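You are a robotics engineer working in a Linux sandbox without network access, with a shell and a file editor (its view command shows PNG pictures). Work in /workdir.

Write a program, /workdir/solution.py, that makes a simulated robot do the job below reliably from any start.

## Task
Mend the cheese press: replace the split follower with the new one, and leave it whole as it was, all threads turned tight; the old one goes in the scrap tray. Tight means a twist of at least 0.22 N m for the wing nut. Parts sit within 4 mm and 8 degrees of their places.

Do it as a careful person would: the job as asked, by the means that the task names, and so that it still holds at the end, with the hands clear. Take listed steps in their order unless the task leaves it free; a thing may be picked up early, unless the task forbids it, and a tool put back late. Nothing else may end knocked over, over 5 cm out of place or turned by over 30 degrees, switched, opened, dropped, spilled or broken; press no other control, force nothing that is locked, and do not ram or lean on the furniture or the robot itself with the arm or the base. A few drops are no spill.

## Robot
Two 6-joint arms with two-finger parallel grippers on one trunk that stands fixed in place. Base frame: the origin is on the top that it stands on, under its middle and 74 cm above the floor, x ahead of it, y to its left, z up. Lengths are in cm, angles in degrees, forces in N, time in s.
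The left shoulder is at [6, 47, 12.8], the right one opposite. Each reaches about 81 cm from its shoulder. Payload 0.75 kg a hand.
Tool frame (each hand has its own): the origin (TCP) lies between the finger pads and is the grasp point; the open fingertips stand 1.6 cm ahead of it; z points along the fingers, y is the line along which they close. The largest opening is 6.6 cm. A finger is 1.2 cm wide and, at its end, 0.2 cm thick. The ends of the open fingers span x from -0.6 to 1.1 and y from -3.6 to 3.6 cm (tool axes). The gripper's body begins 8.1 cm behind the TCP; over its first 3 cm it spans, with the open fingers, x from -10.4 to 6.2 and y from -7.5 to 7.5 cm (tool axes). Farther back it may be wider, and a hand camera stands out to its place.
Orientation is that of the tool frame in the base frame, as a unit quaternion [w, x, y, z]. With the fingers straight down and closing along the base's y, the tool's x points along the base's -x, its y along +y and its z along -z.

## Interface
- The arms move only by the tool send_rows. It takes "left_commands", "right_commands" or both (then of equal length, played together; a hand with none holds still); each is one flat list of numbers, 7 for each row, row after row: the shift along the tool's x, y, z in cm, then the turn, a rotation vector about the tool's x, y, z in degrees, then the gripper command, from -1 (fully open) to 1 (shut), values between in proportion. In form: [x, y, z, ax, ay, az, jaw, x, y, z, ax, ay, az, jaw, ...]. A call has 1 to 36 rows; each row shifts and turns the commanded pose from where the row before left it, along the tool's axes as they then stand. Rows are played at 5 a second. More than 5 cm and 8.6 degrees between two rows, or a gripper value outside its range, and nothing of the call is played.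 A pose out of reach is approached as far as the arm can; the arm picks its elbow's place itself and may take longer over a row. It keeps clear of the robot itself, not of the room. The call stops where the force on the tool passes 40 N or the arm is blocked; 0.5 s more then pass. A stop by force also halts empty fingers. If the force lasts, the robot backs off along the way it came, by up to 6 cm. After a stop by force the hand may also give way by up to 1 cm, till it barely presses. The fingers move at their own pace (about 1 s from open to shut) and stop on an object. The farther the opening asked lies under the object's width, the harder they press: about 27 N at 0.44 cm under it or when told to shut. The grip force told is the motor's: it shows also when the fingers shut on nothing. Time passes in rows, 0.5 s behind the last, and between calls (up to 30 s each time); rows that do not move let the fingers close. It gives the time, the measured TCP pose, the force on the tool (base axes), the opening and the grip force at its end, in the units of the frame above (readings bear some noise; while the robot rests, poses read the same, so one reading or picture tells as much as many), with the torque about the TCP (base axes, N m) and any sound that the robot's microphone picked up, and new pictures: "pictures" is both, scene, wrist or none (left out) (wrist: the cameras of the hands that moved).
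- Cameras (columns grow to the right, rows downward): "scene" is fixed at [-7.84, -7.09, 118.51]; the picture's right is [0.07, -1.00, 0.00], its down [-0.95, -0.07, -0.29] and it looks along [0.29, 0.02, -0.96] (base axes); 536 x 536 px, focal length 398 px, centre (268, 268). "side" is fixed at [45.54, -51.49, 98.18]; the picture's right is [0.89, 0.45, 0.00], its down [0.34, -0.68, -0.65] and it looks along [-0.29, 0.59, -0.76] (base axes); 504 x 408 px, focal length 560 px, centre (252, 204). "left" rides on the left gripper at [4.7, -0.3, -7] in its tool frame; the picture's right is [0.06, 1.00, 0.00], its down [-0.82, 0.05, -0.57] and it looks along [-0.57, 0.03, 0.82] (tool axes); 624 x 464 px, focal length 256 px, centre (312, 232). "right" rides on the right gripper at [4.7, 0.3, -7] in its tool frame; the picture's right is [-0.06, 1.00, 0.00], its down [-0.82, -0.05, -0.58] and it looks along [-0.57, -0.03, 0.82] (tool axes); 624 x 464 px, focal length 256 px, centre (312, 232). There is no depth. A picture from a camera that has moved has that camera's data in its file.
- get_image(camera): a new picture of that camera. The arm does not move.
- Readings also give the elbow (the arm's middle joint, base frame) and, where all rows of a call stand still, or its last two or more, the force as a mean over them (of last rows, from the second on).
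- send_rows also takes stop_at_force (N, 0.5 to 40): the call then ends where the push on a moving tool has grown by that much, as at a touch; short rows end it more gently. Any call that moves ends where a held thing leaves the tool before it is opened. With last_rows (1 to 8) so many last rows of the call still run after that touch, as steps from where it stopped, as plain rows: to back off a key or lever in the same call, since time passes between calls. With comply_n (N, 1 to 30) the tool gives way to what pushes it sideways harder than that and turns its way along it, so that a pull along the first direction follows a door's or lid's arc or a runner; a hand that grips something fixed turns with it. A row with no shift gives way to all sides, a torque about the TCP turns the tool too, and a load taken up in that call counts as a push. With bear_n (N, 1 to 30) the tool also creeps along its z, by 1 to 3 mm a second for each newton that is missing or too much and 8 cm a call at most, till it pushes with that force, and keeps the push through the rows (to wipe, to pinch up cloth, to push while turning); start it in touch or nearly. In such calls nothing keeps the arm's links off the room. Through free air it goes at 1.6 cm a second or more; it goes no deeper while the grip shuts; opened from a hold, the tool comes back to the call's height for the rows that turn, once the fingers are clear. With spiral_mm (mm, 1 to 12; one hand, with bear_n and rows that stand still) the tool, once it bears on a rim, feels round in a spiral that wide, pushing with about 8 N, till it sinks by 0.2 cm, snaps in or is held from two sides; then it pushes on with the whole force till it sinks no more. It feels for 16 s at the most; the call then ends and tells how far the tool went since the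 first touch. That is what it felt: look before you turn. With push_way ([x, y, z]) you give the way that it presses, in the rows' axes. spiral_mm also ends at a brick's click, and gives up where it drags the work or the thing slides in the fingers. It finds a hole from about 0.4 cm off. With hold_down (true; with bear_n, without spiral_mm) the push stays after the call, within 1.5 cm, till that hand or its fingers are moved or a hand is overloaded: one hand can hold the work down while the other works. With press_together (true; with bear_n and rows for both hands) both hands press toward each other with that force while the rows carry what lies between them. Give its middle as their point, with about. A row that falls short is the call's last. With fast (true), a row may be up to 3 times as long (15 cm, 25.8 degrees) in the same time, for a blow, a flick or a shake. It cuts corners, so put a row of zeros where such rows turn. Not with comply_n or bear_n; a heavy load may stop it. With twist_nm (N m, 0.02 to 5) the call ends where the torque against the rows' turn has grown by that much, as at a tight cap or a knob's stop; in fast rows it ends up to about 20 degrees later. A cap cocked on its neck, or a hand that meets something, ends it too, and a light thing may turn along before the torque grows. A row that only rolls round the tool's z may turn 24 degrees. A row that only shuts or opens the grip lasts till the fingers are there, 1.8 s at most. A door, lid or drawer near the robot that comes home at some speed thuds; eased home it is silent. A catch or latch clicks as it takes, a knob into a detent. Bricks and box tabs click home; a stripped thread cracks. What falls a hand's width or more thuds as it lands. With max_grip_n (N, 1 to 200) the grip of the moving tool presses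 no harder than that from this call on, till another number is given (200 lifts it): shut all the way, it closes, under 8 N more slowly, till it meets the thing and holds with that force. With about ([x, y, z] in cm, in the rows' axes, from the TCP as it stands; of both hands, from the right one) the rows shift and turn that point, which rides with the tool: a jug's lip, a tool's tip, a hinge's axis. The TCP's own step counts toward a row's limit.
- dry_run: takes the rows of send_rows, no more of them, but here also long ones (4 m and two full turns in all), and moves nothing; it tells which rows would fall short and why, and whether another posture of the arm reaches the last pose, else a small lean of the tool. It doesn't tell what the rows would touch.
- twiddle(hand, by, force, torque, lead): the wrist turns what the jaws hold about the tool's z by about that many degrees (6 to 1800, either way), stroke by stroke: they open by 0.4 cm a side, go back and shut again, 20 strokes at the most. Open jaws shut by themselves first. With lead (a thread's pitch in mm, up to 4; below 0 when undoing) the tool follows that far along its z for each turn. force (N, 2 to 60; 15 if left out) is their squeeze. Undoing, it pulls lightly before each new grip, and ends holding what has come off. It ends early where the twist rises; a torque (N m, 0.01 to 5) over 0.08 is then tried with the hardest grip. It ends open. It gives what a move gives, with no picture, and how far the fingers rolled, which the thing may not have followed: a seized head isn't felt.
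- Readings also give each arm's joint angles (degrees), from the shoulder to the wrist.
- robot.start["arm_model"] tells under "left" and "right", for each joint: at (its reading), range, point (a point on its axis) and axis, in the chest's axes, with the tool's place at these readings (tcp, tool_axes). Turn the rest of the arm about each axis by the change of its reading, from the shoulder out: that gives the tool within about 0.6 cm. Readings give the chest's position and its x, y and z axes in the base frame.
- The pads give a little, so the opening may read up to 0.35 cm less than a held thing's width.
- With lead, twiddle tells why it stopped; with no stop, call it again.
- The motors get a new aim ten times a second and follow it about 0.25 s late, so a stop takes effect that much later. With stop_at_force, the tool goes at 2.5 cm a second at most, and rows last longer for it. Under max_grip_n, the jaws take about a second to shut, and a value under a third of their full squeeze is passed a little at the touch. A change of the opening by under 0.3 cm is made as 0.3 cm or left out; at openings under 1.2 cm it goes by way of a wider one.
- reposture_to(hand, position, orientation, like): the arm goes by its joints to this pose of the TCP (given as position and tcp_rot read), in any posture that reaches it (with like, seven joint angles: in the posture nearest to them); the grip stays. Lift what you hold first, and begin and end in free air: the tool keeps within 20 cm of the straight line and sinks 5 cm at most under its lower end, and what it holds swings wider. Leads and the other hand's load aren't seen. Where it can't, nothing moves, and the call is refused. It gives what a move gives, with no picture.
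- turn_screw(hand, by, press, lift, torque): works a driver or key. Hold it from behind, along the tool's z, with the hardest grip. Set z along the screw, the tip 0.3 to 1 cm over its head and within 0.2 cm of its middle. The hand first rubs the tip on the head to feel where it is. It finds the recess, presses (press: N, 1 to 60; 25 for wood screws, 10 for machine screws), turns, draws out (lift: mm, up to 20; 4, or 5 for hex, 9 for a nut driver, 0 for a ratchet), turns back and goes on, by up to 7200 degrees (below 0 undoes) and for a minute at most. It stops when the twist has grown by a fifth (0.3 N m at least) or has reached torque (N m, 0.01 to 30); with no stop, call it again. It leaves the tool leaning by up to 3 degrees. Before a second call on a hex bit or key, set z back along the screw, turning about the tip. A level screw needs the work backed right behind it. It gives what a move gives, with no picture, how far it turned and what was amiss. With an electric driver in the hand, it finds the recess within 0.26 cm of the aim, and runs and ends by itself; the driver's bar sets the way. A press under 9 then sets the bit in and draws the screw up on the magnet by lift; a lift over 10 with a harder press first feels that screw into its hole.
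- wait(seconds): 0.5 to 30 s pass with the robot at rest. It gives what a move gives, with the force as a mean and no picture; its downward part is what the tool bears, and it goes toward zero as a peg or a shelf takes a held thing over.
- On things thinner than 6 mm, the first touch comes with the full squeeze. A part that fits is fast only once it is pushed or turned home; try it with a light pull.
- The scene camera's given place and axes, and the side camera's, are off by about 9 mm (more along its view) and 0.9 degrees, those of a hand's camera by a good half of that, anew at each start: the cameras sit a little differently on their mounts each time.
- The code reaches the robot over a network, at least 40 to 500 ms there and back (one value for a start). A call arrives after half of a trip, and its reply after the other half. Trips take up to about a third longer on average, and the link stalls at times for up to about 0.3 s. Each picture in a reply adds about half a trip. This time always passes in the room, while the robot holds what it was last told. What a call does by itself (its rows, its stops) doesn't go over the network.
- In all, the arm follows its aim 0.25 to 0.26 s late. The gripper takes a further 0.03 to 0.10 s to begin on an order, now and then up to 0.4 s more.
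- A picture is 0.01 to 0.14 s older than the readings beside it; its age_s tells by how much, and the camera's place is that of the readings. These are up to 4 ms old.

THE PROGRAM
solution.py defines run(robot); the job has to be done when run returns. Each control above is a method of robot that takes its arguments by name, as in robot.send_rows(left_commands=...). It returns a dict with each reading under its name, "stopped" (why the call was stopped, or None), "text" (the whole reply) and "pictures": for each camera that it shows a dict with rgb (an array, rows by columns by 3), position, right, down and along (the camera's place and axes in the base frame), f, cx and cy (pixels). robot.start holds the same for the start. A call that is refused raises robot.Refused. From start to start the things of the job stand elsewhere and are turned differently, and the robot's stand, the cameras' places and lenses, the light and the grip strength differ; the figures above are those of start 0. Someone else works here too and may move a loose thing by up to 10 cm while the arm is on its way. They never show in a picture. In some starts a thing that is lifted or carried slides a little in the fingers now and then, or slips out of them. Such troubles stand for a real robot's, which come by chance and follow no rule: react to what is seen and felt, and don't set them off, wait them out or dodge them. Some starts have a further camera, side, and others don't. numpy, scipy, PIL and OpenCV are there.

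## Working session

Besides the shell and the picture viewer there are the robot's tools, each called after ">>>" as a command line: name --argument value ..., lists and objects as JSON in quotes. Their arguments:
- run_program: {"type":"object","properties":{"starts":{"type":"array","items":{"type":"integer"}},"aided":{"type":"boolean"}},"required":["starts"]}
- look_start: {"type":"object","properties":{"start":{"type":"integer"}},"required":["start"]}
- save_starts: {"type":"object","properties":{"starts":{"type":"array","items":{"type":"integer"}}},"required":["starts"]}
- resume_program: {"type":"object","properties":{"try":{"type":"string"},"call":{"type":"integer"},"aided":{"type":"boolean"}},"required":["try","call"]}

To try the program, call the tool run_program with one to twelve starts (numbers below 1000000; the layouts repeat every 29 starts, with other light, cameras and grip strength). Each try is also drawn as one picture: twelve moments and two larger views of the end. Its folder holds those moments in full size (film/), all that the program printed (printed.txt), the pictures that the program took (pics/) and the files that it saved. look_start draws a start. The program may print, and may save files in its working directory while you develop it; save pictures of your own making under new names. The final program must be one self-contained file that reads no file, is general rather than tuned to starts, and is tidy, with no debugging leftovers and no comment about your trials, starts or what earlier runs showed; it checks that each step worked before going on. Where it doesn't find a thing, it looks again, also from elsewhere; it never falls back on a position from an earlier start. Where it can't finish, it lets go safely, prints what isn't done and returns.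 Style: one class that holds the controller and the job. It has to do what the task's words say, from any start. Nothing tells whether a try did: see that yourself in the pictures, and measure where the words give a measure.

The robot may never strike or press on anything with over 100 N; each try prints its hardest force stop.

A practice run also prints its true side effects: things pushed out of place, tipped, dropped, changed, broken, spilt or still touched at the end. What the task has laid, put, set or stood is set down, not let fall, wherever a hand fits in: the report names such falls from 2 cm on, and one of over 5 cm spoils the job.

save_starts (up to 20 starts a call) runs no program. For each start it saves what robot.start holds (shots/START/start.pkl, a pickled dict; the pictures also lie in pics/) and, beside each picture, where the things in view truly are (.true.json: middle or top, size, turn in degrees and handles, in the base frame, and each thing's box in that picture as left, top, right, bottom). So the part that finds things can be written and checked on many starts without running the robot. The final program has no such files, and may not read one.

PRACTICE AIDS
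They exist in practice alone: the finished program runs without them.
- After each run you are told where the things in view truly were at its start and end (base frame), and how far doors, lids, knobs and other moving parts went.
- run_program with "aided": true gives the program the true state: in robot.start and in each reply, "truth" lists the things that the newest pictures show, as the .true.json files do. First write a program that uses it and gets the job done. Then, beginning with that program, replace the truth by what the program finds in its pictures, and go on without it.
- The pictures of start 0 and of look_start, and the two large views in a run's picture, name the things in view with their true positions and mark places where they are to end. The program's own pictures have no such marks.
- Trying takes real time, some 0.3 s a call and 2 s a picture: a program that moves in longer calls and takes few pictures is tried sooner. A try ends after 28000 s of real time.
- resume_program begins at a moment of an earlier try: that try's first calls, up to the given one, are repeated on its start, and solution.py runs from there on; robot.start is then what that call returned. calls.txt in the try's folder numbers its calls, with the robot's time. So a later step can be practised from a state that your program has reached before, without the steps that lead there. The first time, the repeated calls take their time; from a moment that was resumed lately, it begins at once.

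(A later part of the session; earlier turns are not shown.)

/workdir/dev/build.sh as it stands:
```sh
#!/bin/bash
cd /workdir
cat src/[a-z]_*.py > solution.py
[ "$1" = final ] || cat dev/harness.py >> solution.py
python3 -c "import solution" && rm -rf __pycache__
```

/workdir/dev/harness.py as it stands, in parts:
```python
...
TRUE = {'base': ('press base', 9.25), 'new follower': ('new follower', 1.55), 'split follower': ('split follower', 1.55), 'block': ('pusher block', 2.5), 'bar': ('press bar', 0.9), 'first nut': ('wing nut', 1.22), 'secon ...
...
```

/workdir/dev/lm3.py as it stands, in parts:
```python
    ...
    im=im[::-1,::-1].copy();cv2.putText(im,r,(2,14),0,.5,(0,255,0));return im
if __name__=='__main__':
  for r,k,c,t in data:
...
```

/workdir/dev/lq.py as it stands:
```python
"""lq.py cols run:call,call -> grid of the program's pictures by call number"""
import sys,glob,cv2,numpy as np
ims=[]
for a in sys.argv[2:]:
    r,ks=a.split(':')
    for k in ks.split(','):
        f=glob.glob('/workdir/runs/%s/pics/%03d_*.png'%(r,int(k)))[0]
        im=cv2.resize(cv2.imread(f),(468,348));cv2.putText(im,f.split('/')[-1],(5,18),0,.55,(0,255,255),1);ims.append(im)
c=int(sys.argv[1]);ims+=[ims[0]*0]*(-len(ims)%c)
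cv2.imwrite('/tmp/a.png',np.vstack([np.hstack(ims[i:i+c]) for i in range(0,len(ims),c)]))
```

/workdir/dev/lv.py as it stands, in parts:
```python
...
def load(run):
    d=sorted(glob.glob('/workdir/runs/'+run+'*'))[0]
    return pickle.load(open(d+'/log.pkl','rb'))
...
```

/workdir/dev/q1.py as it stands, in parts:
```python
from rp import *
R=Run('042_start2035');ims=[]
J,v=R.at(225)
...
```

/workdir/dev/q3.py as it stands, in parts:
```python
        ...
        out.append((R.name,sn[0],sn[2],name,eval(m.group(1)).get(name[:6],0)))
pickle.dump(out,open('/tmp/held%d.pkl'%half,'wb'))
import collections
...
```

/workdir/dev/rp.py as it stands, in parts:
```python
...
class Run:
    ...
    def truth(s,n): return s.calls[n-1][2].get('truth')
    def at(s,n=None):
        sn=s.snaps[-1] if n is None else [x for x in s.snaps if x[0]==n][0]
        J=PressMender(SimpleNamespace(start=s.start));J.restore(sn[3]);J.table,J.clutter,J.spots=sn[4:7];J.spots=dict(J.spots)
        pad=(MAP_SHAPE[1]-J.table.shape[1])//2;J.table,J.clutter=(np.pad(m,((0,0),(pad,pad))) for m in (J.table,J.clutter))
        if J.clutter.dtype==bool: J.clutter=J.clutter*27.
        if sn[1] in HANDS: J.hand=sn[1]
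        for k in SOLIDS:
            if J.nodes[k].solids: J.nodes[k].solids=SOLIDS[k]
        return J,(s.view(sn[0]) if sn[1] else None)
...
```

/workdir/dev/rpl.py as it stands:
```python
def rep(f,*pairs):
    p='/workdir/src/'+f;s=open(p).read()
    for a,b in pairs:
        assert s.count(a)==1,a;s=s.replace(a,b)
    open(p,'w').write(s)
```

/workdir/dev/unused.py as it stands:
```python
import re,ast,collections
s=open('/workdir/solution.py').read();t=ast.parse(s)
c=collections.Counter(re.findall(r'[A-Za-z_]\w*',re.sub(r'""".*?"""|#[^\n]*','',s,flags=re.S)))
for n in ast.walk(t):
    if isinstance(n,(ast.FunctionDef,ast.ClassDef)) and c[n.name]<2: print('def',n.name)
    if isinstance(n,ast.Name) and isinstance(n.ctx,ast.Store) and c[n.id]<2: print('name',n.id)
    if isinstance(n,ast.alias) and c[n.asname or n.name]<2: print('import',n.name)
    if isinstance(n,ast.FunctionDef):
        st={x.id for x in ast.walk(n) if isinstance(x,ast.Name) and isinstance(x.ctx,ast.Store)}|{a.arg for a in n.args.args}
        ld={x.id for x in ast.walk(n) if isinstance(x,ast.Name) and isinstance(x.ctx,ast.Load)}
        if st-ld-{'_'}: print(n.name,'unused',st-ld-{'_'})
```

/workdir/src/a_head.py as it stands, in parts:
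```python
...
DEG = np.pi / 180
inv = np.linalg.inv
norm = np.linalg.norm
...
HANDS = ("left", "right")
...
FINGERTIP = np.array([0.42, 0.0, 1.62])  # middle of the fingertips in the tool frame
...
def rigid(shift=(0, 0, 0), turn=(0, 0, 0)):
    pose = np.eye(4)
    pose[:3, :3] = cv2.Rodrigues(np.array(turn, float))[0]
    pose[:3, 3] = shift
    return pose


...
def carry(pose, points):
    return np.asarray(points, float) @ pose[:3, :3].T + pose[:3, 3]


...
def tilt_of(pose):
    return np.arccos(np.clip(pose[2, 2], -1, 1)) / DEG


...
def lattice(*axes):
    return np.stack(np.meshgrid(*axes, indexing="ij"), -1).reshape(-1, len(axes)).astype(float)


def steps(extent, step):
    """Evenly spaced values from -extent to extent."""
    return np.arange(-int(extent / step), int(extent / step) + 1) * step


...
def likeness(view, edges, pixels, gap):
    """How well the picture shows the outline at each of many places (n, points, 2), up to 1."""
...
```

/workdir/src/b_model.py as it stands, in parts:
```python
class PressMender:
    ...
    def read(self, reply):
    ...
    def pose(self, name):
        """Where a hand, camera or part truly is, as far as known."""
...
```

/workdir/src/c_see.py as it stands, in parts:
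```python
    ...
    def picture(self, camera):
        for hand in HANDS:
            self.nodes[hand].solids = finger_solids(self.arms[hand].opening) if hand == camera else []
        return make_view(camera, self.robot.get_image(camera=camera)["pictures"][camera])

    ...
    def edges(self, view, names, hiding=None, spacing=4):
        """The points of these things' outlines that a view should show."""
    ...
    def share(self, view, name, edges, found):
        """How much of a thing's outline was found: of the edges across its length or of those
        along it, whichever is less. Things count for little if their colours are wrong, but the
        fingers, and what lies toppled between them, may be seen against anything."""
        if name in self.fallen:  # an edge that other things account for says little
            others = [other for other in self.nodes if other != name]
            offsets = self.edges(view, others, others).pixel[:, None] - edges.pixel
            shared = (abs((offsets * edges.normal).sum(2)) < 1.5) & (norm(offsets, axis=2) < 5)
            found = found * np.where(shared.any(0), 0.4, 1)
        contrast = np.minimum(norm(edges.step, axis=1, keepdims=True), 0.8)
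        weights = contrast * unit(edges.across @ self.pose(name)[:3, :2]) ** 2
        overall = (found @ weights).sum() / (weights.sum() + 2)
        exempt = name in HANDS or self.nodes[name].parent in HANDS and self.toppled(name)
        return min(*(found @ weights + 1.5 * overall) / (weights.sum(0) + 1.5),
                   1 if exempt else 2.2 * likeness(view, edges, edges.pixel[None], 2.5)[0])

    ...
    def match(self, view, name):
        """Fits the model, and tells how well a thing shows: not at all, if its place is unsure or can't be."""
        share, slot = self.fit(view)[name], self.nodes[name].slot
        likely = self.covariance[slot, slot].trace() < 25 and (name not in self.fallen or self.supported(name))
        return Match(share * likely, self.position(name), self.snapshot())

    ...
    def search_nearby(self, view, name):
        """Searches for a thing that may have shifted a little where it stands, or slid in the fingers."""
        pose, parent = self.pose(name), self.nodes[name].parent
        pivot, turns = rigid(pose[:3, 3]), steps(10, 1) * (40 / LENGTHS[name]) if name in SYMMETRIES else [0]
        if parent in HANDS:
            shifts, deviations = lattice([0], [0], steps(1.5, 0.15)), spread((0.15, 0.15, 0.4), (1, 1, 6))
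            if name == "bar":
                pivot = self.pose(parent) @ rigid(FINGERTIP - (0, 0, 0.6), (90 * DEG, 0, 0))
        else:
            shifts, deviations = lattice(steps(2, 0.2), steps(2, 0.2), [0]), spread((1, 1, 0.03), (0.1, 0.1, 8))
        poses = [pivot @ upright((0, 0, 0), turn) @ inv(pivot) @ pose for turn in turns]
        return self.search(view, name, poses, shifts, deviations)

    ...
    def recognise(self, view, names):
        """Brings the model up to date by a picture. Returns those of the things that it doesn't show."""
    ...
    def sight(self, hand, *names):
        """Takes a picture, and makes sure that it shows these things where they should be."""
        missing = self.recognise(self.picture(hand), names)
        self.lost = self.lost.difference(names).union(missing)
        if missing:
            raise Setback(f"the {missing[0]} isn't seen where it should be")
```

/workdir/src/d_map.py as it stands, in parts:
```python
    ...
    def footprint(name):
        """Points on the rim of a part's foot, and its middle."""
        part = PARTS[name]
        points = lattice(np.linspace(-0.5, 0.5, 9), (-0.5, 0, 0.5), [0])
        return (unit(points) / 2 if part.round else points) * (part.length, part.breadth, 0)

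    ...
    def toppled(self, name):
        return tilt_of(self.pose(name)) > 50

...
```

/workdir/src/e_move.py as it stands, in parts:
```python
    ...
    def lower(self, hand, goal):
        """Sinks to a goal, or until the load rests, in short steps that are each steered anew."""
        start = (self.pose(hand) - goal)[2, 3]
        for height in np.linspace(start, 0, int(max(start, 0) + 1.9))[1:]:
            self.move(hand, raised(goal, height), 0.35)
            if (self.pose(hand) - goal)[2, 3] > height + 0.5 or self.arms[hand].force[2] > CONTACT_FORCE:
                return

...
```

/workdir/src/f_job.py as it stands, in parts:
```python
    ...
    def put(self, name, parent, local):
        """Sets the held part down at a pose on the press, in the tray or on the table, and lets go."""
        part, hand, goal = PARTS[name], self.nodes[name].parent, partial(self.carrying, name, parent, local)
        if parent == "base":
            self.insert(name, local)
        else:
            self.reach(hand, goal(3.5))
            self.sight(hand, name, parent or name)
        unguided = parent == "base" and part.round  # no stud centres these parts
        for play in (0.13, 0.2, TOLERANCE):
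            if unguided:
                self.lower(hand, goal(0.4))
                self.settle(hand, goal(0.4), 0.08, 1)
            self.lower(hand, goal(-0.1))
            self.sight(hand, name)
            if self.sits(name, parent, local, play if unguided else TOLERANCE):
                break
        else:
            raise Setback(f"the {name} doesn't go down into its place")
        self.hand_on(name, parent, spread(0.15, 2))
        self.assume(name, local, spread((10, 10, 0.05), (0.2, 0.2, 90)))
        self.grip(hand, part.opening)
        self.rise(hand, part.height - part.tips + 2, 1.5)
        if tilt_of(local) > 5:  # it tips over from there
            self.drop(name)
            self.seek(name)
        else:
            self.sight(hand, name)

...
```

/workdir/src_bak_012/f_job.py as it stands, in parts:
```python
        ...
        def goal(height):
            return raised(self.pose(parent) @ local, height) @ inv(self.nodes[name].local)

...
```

```bash
cd /workdir/dev; export OMP_NUM_THREADS=1; cat > q4.py <<'E'
from rp import *
src=''.join(open(f).read() for f in sorted(glob.glob('/workdir/src_bak_039/[a-z]_*.py')))
def variant(*pairs):
    s=src
    for a,b in pairs:
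        assert s.count(a)==1,a;s=s.replace(a,b)
    g={};exec(s,g);return g['PressMender']
A='return min(*(found @ weights + 1.5 * overall) / (weights.sum(0) + 1.5),'
def blend(w): return (A,'least = min((found @ weights + 1.5 * overall) / (weights.sum(0) + 1.5))\n        return min(least + %s * (overall - least) * (self.nodes[name].parent in HANDS),'%w)
UP=('lattice([0], [0], steps(1.5, 0.15))','lattice([0], [0], steps(1.05, 0.15) - 0.6)')
V={'old':variant(),'half':variant(blend(.5)),'all':variant(blend(1)),'half+up':variant(blend(.5),UP)}
def err(J,R,n,name):
    t=[t for t in R.truth(n) or [] if t['name']==TRUE[name][0]]
    if not t: return np.nan,np.nan
    c=carry(J.pose(name),(0,0,TRUE[name][1]));t=min(t,key=lambda t:norm(t['centre']-c));return norm(c-t['centre']),abs(tilt_of(J.pose(name))-t['tilt'])
if __name__=='__main__':
    half=int(sys.argv[1]);C=[c for h in (0,1) for c in pickle.load(open('/tmp/held%d.pkl'%h,'rb')) if c[4]<.6 and not (c[0]=='042_start2035' and c[1]>225) ][half::2];R=None
    for r,n,wh,name,s in C:
        if R is None or R.name!=r: R=Run(r)
        res=[]
        for k,P in V.items():
            J,v=R.at(n);J.__class__=P;miss=J.recognise(v,[name]);res.append((bool(miss),*err(J,R,n,name)))
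        a=np.array(res,float)
        if a[:,0].any() or np.ptp(a[:,1])>.1 or a[:,1].max()>.6: print(r,n,wh.split('/')[-1],name,s,' | '.join('%s%.2f t%.0f'%('MISS '*m,e,t) for m,e,t in res),flush=True)
E
time (timeout 560 python3 q4.py 0 & timeout 560 python3 q4.py 1; wait)
```

```text
042_start2035 225 put bar 0.36 1.54 t8 | 0.29 t0 | 0.29 t0 | 0.29 t0
039_start1082 316 insert new follower 0.35 0.94 t3 | 0.94 t3 | 0.87 t4 | 0.94 t3
039_start1082 320 put new follower 0.45 0.95 t2 | 0.95 t2 | 0.95 t1 | 0.95 t2
038_start1062 384 put block 0.54 0.77 t2 | 0.75 t2 | 0.75 t2 | 0.76 t2
038_start1062 337 put block 0.57 0.67 t124 | 0.67 t124 | 0.67 t124 | 0.67 t124
038_start1064 222 put bar 0.12 1.35 t8 | 1.35 t8 | 1.35 t8 | 1.35 t8
038_start1064 220 put bar 0.39 1.11 t6 | 0.25 t0 | 0.25 t0 | 0.25 t0
038_start1064 224 put bar 0.16 0.28 t1 | 0.28 t1 | 0.28 t1 | 0.84 t4
037_start1042 328 put block 0.56 0.87 t0 | 0.87 t0 | 0.87 t0 | 0.87 t0
039_start1087 216 put bar 0.48 0.62 t3 | 0.42 t0 | 0.42 t0 | 0.42 t0
038_start1042 372 put block 0.59 0.64 t0 | 0.65 t0 | 0.65 t0 | 0.65 t0
038_start1061 227 put bar 0.4 1.41 t8 | 0.32 t0 | 0.32 t0 | 0.32 t0
038_start1044 216 put bar 0.25 MISS 0.47 t0 | 0.48 t0 | 0.48 t0 | 0.48 t0
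037_start1052 368 put block 0.26 MISS 2.23 t124 | MISS 2.23 t124 | MISS 2.23 t124 | MISS 2.23 t124
037_start1052 263 put block 0.48 1.31 t7 | 1.31 t7 | 1.31 t7 | 1.25 t8
037_start1052 371 put block 0.28 MISS 2.23 t124 | MISS 2.23 t124 | MISS 2.23 t124 | MISS 2.23 t124
real	2m19.481s
user	4m26.937s
sys	0m0.496s
```

```bash
cd /workdir/dev; export OMP_NUM_THREADS=1; cat > q5.py <<'E'
from q4 import *
half=int(sys.argv[1]);rng=np.random.default_rng(half);del V['half+up']
C=[c for h in (0,1) for c in pickle.load(open('/tmp/held%d.pkl'%h,'rb')) if c[4]>.45 and not (c[0]=='042_start2035' and c[1]>225) ]
C=[c for i,c in enumerate(C) if i%{'bar':2,'block':9}.get(c[3],8)==0][half::2];R=None;out=[]
for r,n,wh,name,s in C:
    if R is None or R.name!=r: R=Run(r)
    J,v=R.at(n);J.__class__=V['half'];J.recognise(v,[name]);ref=J.nodes[name].local;pts=J.footprint(name)
    dz=rng.uniform(.3,1.2) if name!='bar' or rng.random()<.5 else rng.uniform(0,.3);an=rng.uniform(-9,9) if name=='bar' and dz<.3 else 0
    res=[]
    for k,P in V.items():
        J,v=R.at(n);J.__class__=P;pv=rigid(FINGERTIP-(0,0,.6));J.nodes[name].local=pv@rigid((0,0,-dz),(0,an*DEG,0))@inv(pv)@J.nodes[name].local
        miss=J.recognise(v,[name]);a,b=carry(J.nodes[name].local,pts),carry(ref,pts)
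        res.append((bool(miss),norm(a.mean(0)-b.mean(0)) if name!='bar' else norm(a-b,axis=1).max()))
    out.append((r,n,wh,name,dz,an,res));pickle.dump(out,open('/tmp/sl%d.pkl'%half,'wb'))
E
cat > q6.py <<'E'
import pickle,numpy as np
O=[o for h in (0,1) for o in pickle.load(open('/tmp/sl%d.pkl'%h,'rb'))]
for nm in ('bar','block','follower','nut'):
    for piv in (0,1):
        a=np.array([o[-1] for o in O if nm in o[3] and bool(o[5])==piv],float)
        if len(a): print(nm,piv,len(a),'miss',a[:,:,0].sum(0),'>.3',(a[:,:,1]>.3).sum(0),'>.6',(a[:,:,1]>.6).sum(0),'median',np.median(a[:,:,1],0).round(2))
for o in O:
    a=np.array(o[-1],float)
    if abs(a[0,1]-a[1,1])>.15: print(*o[:4],'%.2f %.0f'%o[4:6],a[:,1].round(2))
E
time (timeout 560 python3 q5.py 0 & timeout 560 python3 q5.py 1; wait); python3 q6.py
```

```text
bar 0 25 miss [0. 0. 0.] >.3 [5 3 2] >.6 [1 0 0] median [0.11 0.08 0.08]
bar 1 41 miss [0. 0. 0.] >.3 [9 7 5] >.6 [6 4 3] median [0.06 0.06 0.09]
block 0 41 miss [2. 2. 2.] >.3 [4 4 4] >.6 [3 3 3] median [0.03 0.03 0.03]
follower 0 13 miss [0. 0. 0.] >.3 [0 0 0] >.6 [0 0 0] median [0.02 0.04 0.04]
nut 0 30 miss [0. 0. 0.] >.3 [0 1 2] >.6 [0 0 0] median [0.07 0.08 0.08]
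042_start1107 223 bring/put bar 0.34 0 [4.32 0.08 0.08]
039_start1078 217 bring/take bar 0.79 0 [0.29 0.01 0.01]
042_start1136 216 bring/put bar 0.25 -4 [3.48 0.09 0.09]
038_start1044 224 bring/put bar 0.20 -1 [3.32 0.18 0.18]
038_start1059 192 bring/put second nut 0.61 0 [0.02 0.44 0.44]
037_start1041 221 bring/put bar 0.99 0 [0.37 0.02 0.02]
real	3m49.197s
user	6m46.492s
sys	0m0.767s
```

```bash
cd /workdir/dev; cat >> q6.py <<'E'
print()
for o in O:
    a=np.array(o[-1],float)
    if a[1:,1].max()>.3: print(*o[:4],'%.2f %.0f'%o[4:6],a[:,1].round(2))
E
python3 q6.py | awk '/^$/{p=1} p'; awk '/TAKE.* new follower/{p=1} p' ../runs/039_start1082/printed.txt | sed 's/  */ /g' | grep -A14 "^31[0-9] " | cut -c1-330 | head -24
```

```text
039_start1084 261 bring/put bar 1.08 0 [0.37 0.37 0.37]
039_start1086 436 bring/put bar 0.19 2 [0.68 0.68 0.68]
039_start1112 197 bring/put second nut 0.65 0 [0.03 0.03 0.52]
037_start1042 217 bring/put bar 0.10 -2 [0.47 0.47 0.47]
039_start1083 436 bring/put/insert bar 0.24 -2 [0.35 0.35 0.22]
038_start1044 264 bring/put block 1.10 0 [1.13 1.13 1.13]
037_start1046 572 bring/put block 0.36 0 [0.8 0.8 0.8]
042_start2035 220 bring/put bar 0.09 -1 [0.42 0.42 0.42]
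039_start1075 283 bring/put block 1.04 0 [0.88 0.88 0.88]
039_start1082 212 bring/put bar 0.71 0 [0.35 0.35 0.01]
037_start1044 199 bring/take bar 0.23 -6 [1.2  1.2  0.05]
037_start1054 210 bring/take bar 0.26 7 [1.02 1.02 1.02]
039_start1077 252 bring/put block 0.73 0 [0.32 0.32 0.32]
039_start1079 207 bring/take bar 0.28 6 [0.6 0.6 0.6]
039_start1087 209 bring/take bar 0.54 0 [0.54 0.54 0.54]
038_start1059 192 bring/put second nut 0.61 0 [0.02 0.44 0.44]
310 t576 insert/settle/move/dropping r 3 [17. 10.27 14.66] F [ 0.1 0.3 -3.4] Tz 0.04 w 2.06 
311 t577 insert/settle/move/dropping r 3 [16.88 10.25 14.66] F [-0.3 3.6 -2.3] Tz 0.04 w 2.06 
312 t578 insert/settle/move/dropping r 3 [16.91 10.21 14.96] F [-1.2 -7.7 -4.8] Tz 0.01 w 2.06 
313 t579 insert/settle/move/dropping r 3 [17.23 10.14 15.16] F [ -2.1 -14.4 -5.3] Tz 0.04 w 2.06 
314 t580 insert/settle/move/dropping r 3 [17.12 10.25 14.64] F [0.9 4.6 0.6] Tz -0.02 w 2.06 
 SETTLED [ 0.09 0.05 -0.1 ] [-0.15 -0.16 -0.2 ]
315 t582 insert/lower/move/dropping r 5 [17.09 10.28 14.13] F [0.1 0.4 0.9] Tz -0.01 w 2.06 
 FIT 316 bring/put/insert {'bar': 0.59, 'base': 0.61, 'block': 0.22, 'mould': 0.65, 'new fo': 0.35, 'right': 0.61} | bar [ 0.77 -0.19 0.02] y-0.4 | base [ 0.67 0.2 -0.05] y0.3 | block [ 0.55 -0.05 -0.02] | mould [ 0.89 -0.01 0.01] | new follower [ 0.87 0.08 -0. ] tilt 0.3/4
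 FIT 316 bring/put/insert/refit {'bar': 0.59, 'base': 0.6, 'block': 0.0, 'mould': 0.61, 'new fo': 0.35, 'right': 0.58} | bar [ 0.76 -0.19 0.02] y-0.4 | base [ 0.66 0.19 -0.05] y0.3 | block [ 0.58 -0.04 -0.02] | mould [ 0.89 -0.01 0.01] | new follower [0.93 0.11 0.07] tilt 0.8/4
 SEARCH 316 bring/put/insert/search_nearby new follower 0.53 | new follower [0.93 0.09 0.07] tilt 1.4/4 | base [ 0.67 0.2 -0.05] y0.3
317 t585 put/lower/move/dropping r 5 [16.91 9.82 13.04] F [-1.2 -7.3 -2.7] Tz 0.0 w 2.06 
318 t587 put/lower/move/dropping r 4 [16.99 10.02 12.63] F [ -2.1 -12.4 -5.4] Tz 0.02 w 2.06 
 SETTLED [ 0.01 -0.01 0.09] [0.03 0.18 0.24]
319 t588 put/lower/move/dropping r 4 [17.01 10.17 12.43] F [-0.3 -7.8 -3.2] Tz 0.03 w 2.04 
 FIT 320 bring/put {'bar': 0.69, 'base': 0.67, 'mould': 0.65, 'new fo': 0.45, 'pan': 0.0, 'right': 0.72} | bar [ 0.78 -0.17 0.03] y-0.3 | base [ 0.64 0.25 -0.05] y0.4 | mould [0.85 0.06 0.01] | new follower [ 0.93 0.18 -0.08] tilt 1.1/3
 FIT 320 bring/put/refit {'bar': 0.69, 'base': 0.67, 'mould': 0.65, 'new fo': 0.61, 'pan': 0.0, 'right': 0.74} | bar [ 0.78 -0.17 0.03] y-0.3 | base [ 0.64 0.25 -0.05] y0.4 | mould [0.85 0.06 0.01] | new follower [ 0.92 0.2 -0.12] tilt 1.1/3
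321 t590 put/settle/move/dropping r 3 [16.92 10.01 12.57] F [-0.1 0.5 -0.8] Tz -0.07 w 2.04 
 SETTLED [-0.04 -0.05 -0.13] [-0.1 0.06 -0.1 ]
322 t591 put/lower/move/dropping r 4 [16.95 10.15 12.24] F [ 0.7 3.9 -0.4] Tz 0.03 w 2.04 
 FIT 323 bring/put {'bar': 0.62, 'base': 0.67, 'mould': 0.66, 'new fo': 0.9, 'pan': 0.0, 'right': 0.79} | bar [ 0.78 -0.18 0.03] y-0.3 | base [ 0.66 0.27 -0.05] y0.4 | mould [0.85 0.07 0.01] | new follower [ 0.95 0.16 -0.1 ] tilt 0.5/1
324 t593 bring/put/grip/dropping r 2 [16.94 10.14 12.24] F [0.6 5.6 0.7] Tz 0.0 w 5.04 
325 t595 put/rise/move/dropping r 5 [16.92 10.11 15.33] F [ 1.8 8.2 -0.8] Tz 0.03 w 5.04 
 FIT 326 bring/put {'bar': 0.65, 'base': 0.8, 'first ': 0.67, 'mould': 0.7, 'new fo': 0.97, 'right': 0.89, 'second': 0.6} | bar [ 0.76 -0.08 0.03] y-0.2 | base [ 0.76 0.26 -0.05] y-0.2 | first nut [ 0.71 -0.06 0. ] y0.7 | mould [0.91 0.07 0.02] | new follower [ 0.98 0.13 -0.04] | second nut [ 0.61 -0. 0.02] y-0.2
TAKE 326 block ('left', 330, 0) (330, 0) to base [ 0. 0. 10.2] tilt 0
```

```bash
cd /workdir/dev; export OMP_NUM_THREADS=1; grep -n "def share" -A 17 ../src/c_see.py; awk '{printf "%s", substr($4,1,1)} NR%100==0{print ""}' ../runs/041_start2031/calls.txt; echo; ls ../runs/041_start2031/pics | grep png | tr '\n' ' '
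```

```text
99:    def share(self, view, name, edges, found):
100-        """How much of a thing's outline was found: of the edges across its length or of those
101-        along it, whichever is less. Things count for little if their colours are wrong, but the
102-        fingers, and what lies toppled between them, may be seen against anything."""
103-        if name in self.fallen:  # an edge that other things account for says little
104-            others = [other for other in self.nodes if other != name]
105-            offsets = self.edges(view, others, others).pixel[:, None] - edges.pixel
106-            shared = (abs((offsets * edges.normal).sum(2)) < 1.5) & (norm(offsets, axis=2) < 5)
107-            found = found * np.where(shared.any(0), 0.4, 1)
108-        contrast = np.minimum(norm(edges.step, axis=1, keepdims=True), 0.8)
109-        weights = contrast * unit(edges.across @ self.pose(name)[:3, :2]) ** 2
110-        overall = (found @ weights).sum() / (weights.sum() + 2)
111-        exempt = name in HANDS or self.nodes[name].parent in HANDS and self.toppled(name)
112-        return min(*(found @ weights + 1.5 * overall) / (weights.sum(0) + 1.5),
113-                   1 if exempt else 2.2 * likeness(view, edges, edges.pixel[None], 2.5)[0])
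114-
115-    def lock_on(self, view, names, moves):
116-        """Tries many rigid moves of an outline, and lets the filter account for the best one."""
ssgsggsgsgssgsgsgggsgsgssgsssssssssssssssssssssssssssssssssssssssssssssssssssssssssssssssgssgsgsssss
gsgsgssssgssgssgsgsssgsssssssssssssssssssssssssssssssssssssssssssssssssssssssssssssssgssgsgsssgsgsgs
sssgssgssgsgssssgsgsgssssgssgssgsgsssgsgsgssssgssgssgsgssssgsgsgssssgssgsssgsgsssssgssgssssgssgsgsgs
sgssgssssgssgssgsgssssssssgssgssgssssssssssgssssssgssgssgssgsgssgssgssssgssssgssgssgssgsgsssgssgsgss
sssssgsssgssgssgsgsssgssgssgssssssssgsgssgssgsgsgsssssssssssssssssssssssssssssssssssssssssssssssssss
ssssssssgssgsgsssgssgsssgsssssssssssgsssssgssssgsgssgssgsgsgssssssssssssssssssssssssssssssssssssssss
sssssssssssssssssssssssssgsgsgssgssssssssgsgsgssgssssssssssgsgs
000_left.png 000_right.png 000_scene.png 000_side.png 003_left.png 006_right.png 007_scene.png 010_left.png 012_left.png 017_right.png 019_right.png 022_scene.png 023_left.png 024_right.png 027_left.png 029_left.png 033_left.png 113_left.png 117_left.png 119_left.png 126_left.png 128_left.png 130_left.png 136_left.png 139_left.png 143_left.png 145_left.png 149_left.png 221_left.png 224_left.png 227_left.png 231_left.png 233_left.png 235_left.png 241_left.png 244_left.png 247_left.png 249_left.png 254_left.png 257_left.png 259_left.png 264_left.png 267_left.png 271_left.png 273_left.png 277_left.png 279_left.png 281_left.png 287_left.png 290_left.png 293_left.png 295_left.png 301_left.png 303_left.png 305_left.png 310_left.png 313_left.png 318_right.png 320_right.png 326_right.png 329_right.png 335_right.png 338_right.png 340_right.png 342_right.png 345_right.png 348_right.png 354_right.png 357_right.png 360_left.png 362_left.png 372_left.png 375_left.png 378_left.png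 389_left.png 397_left.png 400_left.png 403_left.png 406_left.png 408_left.png 411_left.png 415_left.png 420_left.png 425_left.png 428_left.png 431_left.png 434_left.png 437_left.png 441_left.png 444_left.png 446_left.png 454_left.png 458_left.png 462_left.png 465_left.png 467_left.png 471_left.png 474_left.png 477_left.png 487_left.png 489_left.png 492_left.png 495_left.png 497_left.png 499_left.png 562_left.png 565_left.png 567_left.png 571_left.png 574_left.png 578_left.png 591_left.png 597_left.png 602_left.png 604_left.png 607_left.png 610_left.png 612_left.png 614_left.png 682_left.png 685_left.png 687_left.png 690_left.png 699_left.png 701_left.png 703_left.png 706_left.png 717_left.png 719_left.png 
```

View /workdir/runs/041_start2031/film.png

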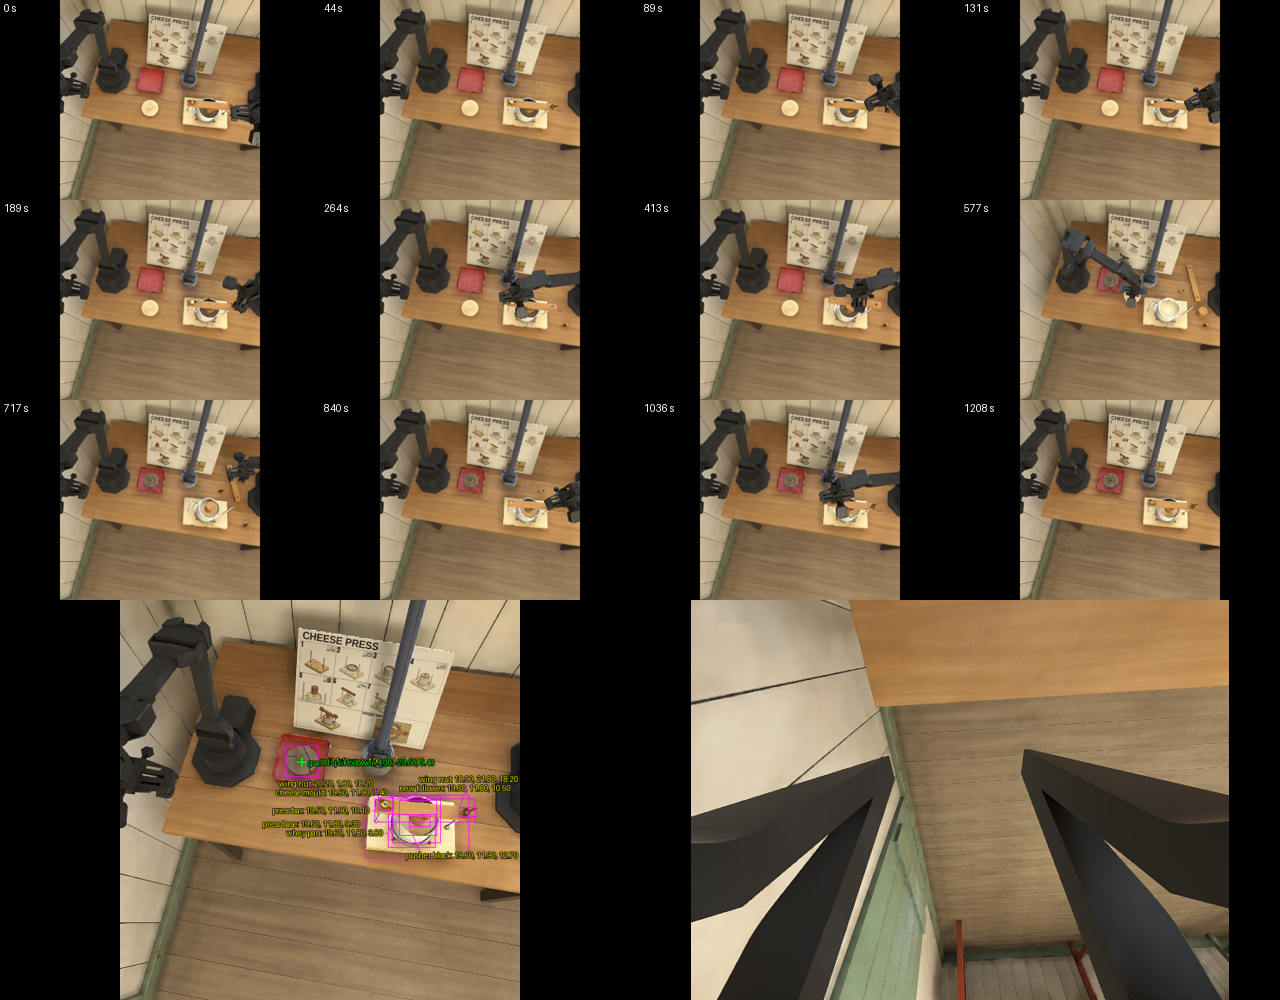

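```bash
cd /workdir/dev; python3 lq.py 4 041_start2031:360,362,372,375,378,389,397,400,403,578,591,597; python3 - <<'E'
import cv2
im=cv2.imread('/tmp/a.png');cv2.imwrite('/tmp/a.png',cv2.resize(im,None,fx=.8,fy=.8,interpolation=cv2.INTER_AREA))
E
```

```text
(no output)
```

View /tmp/a.png

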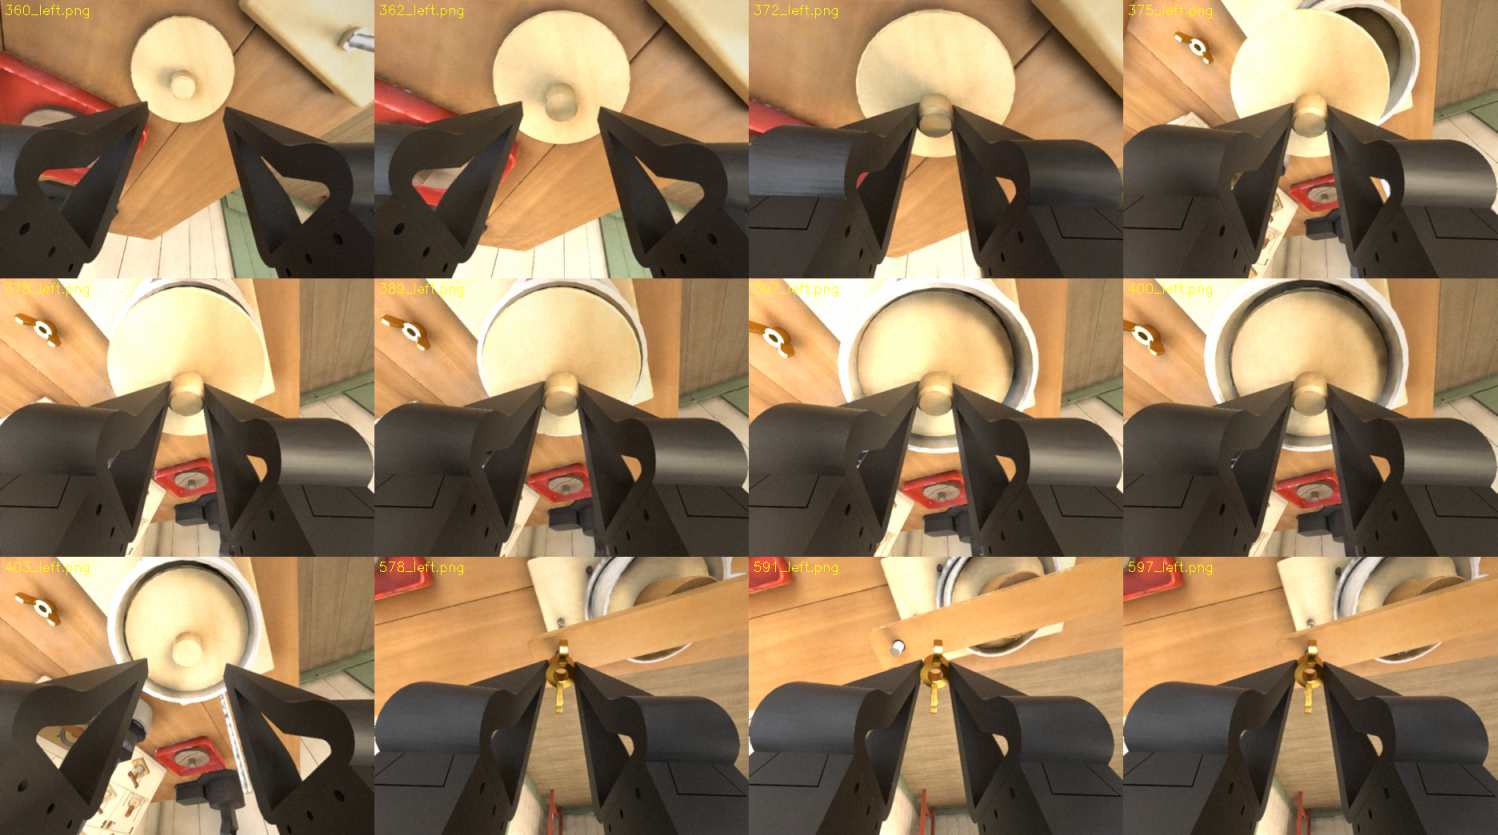

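```bash
cd /workdir/dev; export OMP_NUM_THREADS=1; python3 - <<'E'
from rpl import rep
rep('c_see.py',('''        """How much of a thing's outline was found: of the edges across its length or of those
        along it, whichever is less. Things count for little if their colours are wrong, but the
        fingers, and what lies toppled between them, may be seen against anything."""
''','''        """How much of a thing's outline was found: of the edges across its length or of those along it,
        whichever is less. The held bar counts as a whole, as its end may not show against the table.
        Things count for little if their colours are wrong, but the fingers, and what lies toppled
        between them, may be seen against anything."""
'''),('''        overall = (found @ weights).sum() / (weights.sum() + 2)
        exempt = name in HANDS or self.nodes[name].parent in HANDS and self.toppled(name)
        return min(*(found @ weights + 1.5 * overall) / (weights.sum(0) + 1.5),
                   1 if exempt else 2.2 * likeness(view, edges, edges.pixel[None], 2.5)[0])
''','''        overall, held = (found @ weights).sum() / (weights.sum() + 2), self.nodes[name].parent in HANDS
        shares = [overall] if held and name == "bar" else (found @ weights + 1.5 * overall) / (weights.sum(0) + 1.5)
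        exempt = name in HANDS or held and self.toppled(name)
        return min(*shares, 1 if exempt else 2.2 * likeness(view, edges, edges.pixel[None], 2.5)[0])
'''))
E
cat > q7.py <<'E'
import glob,re,collections,numpy as np
for d in sorted(glob.glob('/workdir/runs/0[34]*')):
    if d.split('/')[-1]<'030': continue
    L=open(d+'/printed.txt').read().split('\n');cur=None;k=0;goal=None;seen=set()
    for i,l in enumerate(L):
        m=re.match(r'TAKE \d+ (.+?) \(.* to (\w+) .*tilt (\d+)',l)
        if m: cur,goal,k=m.group(1),m.group(2),0;tilt=int(m.group(3));fell=cur in seen
        m=re.match(r'!!!! Setback \d+ the (.+) slipped',l)
        if m: seen.add(m.group(1))
        m=re.match(r'  FIT (\d+) (\S+) (\{.*?\})',l)
        if m and cur and 'refit' not in m.group(2) and 'bring' in m.group(2) and tilt<5 and cur not in seen:
            sh=eval(m.group(3));k+=1
            best=sh.get(cur[:6],0);s2=0
            for l2 in L[i+1:i+3]:
                m2=re.match(r'  FIT %s \S+refit (\{.*?\})'%m.group(1),l2)
                if m2: s2=max(s2,eval(m2.group(1)).get(cur[:6],0))
                m3=re.match(r'  SEARCH %s \S+ (.+?) (\d\.\d\d)'%m.group(1),l2)
                if m3: s2=max(s2,float(m3.group(2)))
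            if s2>max(best+.1,.42): best=s2
            if best<.39 and k>1 and cur!='bar': print(d.split('/')[-1],m.group(1),m.group(2),cur,goal,k,best,s2,[x[5:70] for x in L[i+1:i+5] if x.startswith('!!!!')])
E
python3 q7.py
```

```text
030_start108 318 bring/take block base 2 0.03 0.14 ["Setback 318 the block isn't seen where it should be"]
030_start128 238 bring/put block None 6 0.33 0.35 []
030_start142 244 bring/put block None 6 0.25 0.34 ["Setback 244 the block isn't seen where it should be"]
030_start142 252 bring/put block None 8 0.3 0.35 []
033_start1008 275 bring/take new follower base 2 0.02 0.1 ["Setback 275 the new follower isn't seen where it should be"]
033_start1016 496 bring/take second nut base 2 0.0 0.02 ["Setback 496 the second nut isn't seen where it should be"]
034_start1019 245 bring/put block None 6 0.38 0.39 []
034_start1024 290 bring/take block base 2 0.06 0.18 ["Setback 290 the block isn't seen where it should be"]
034_start1025 290 bring/take new follower None 2 0.0 0.13 ["Setback 290 the new follower isn't seen where it should be"]
034_start1027 235 bring/put block None 6 0.36 0.36 []
```

```bash
cd /workdir/dev; export OMP_NUM_THREADS=1; python3 - <<'E'
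from rpl import rep
rep('f_job.py',('''            self.lower(hand, goal(-0.1))
            self.sight(hand, name)
''','''            self.lower(hand, goal(-0.1))
            if parent:
                self.sight(hand, name)
            else:  # in the hand's shadow, wood may not show against the table
                self.recognise(self.picture(hand), [name])
'''))
E
cat > q8.py <<'E'
import glob,re,collections
n=0
for d in sorted(glob.glob('/workdir/runs/0[34]*')):
    if d.split('/')[-1]<'030': continue
    t=open(d+'/printed.txt').read()
    if 'dropping' in t or 'FIT' not in t: continue
    n+=1;L=t.split('\n');out=[]
    for i,l in enumerate(L):
        if l.startswith('!!!!') and 'practice' not in l:
            wh=[x.split()[2] for x in L[max(i-6,0):i] if re.match(r'\d+ t\d+',x)]
            out.append(l[5:].replace('Setback ','').replace(" where it should be","").replace(' out of the fingers','').replace('the ','')+' @'+(wh[-1].split('/')[-3:][0] if wh else ''))
    if out and not all("isn't seen" in o or 'slipped' in o for o in out) or len(out)>2: print(d.split('/')[-1],'OK' if 'is mended' in t else 'FAIL',out[:5])
print(n)
E
python3 q8.py | cut -c1-330
```

```text
030_start126 FAIL ["257 split follower doesn't go down into its place @put", "266 split follower doesn't go down into its place @put", '268 right hand was held up on its way @insert', '270 right hand was held up on its way @insert', '272 right hand was held up on its way @insert']
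030_start155 FAIL ['258 right hand was held up on its way @reach', '261 right hand was held up on its way @reach', '263 right hand was held up on its way @reach', '265 right hand was held up on its way @reach', '267 right hand was held up on its way @reach']
033_start1006 FAIL ['276 right hand met something @take', '285 right hand met something @take', '296 right hand met something @take', '306 right hand met something @take', '316 right hand met something @take']
033_start1013 FAIL ['254 split follower slipped @put', "269 split follower isn't seen @take", "286 split follower isn't seen @bring", "297 split follower isn't seen @take", '313 right hand met something @take']
034_start1025 FAIL ["290 new follower isn't seen @bring", 'Unfinished 582 first nut is out of reach @turn_nut']
042_start2035 FAIL ["229 bar doesn't go down into its place @put", "232 bar isn't seen @put", "243 bar isn't seen @insert", "246 bar isn't seen @insert", "249 bar isn't seen @insert"]
48
```

```bash
cd /workdir; dev/build.sh; python3 dev/unused.py; cat src/*.py | awk 'length>120' | wc -l
```

```text
probe unused {'end'}
def __getattr__
0
```

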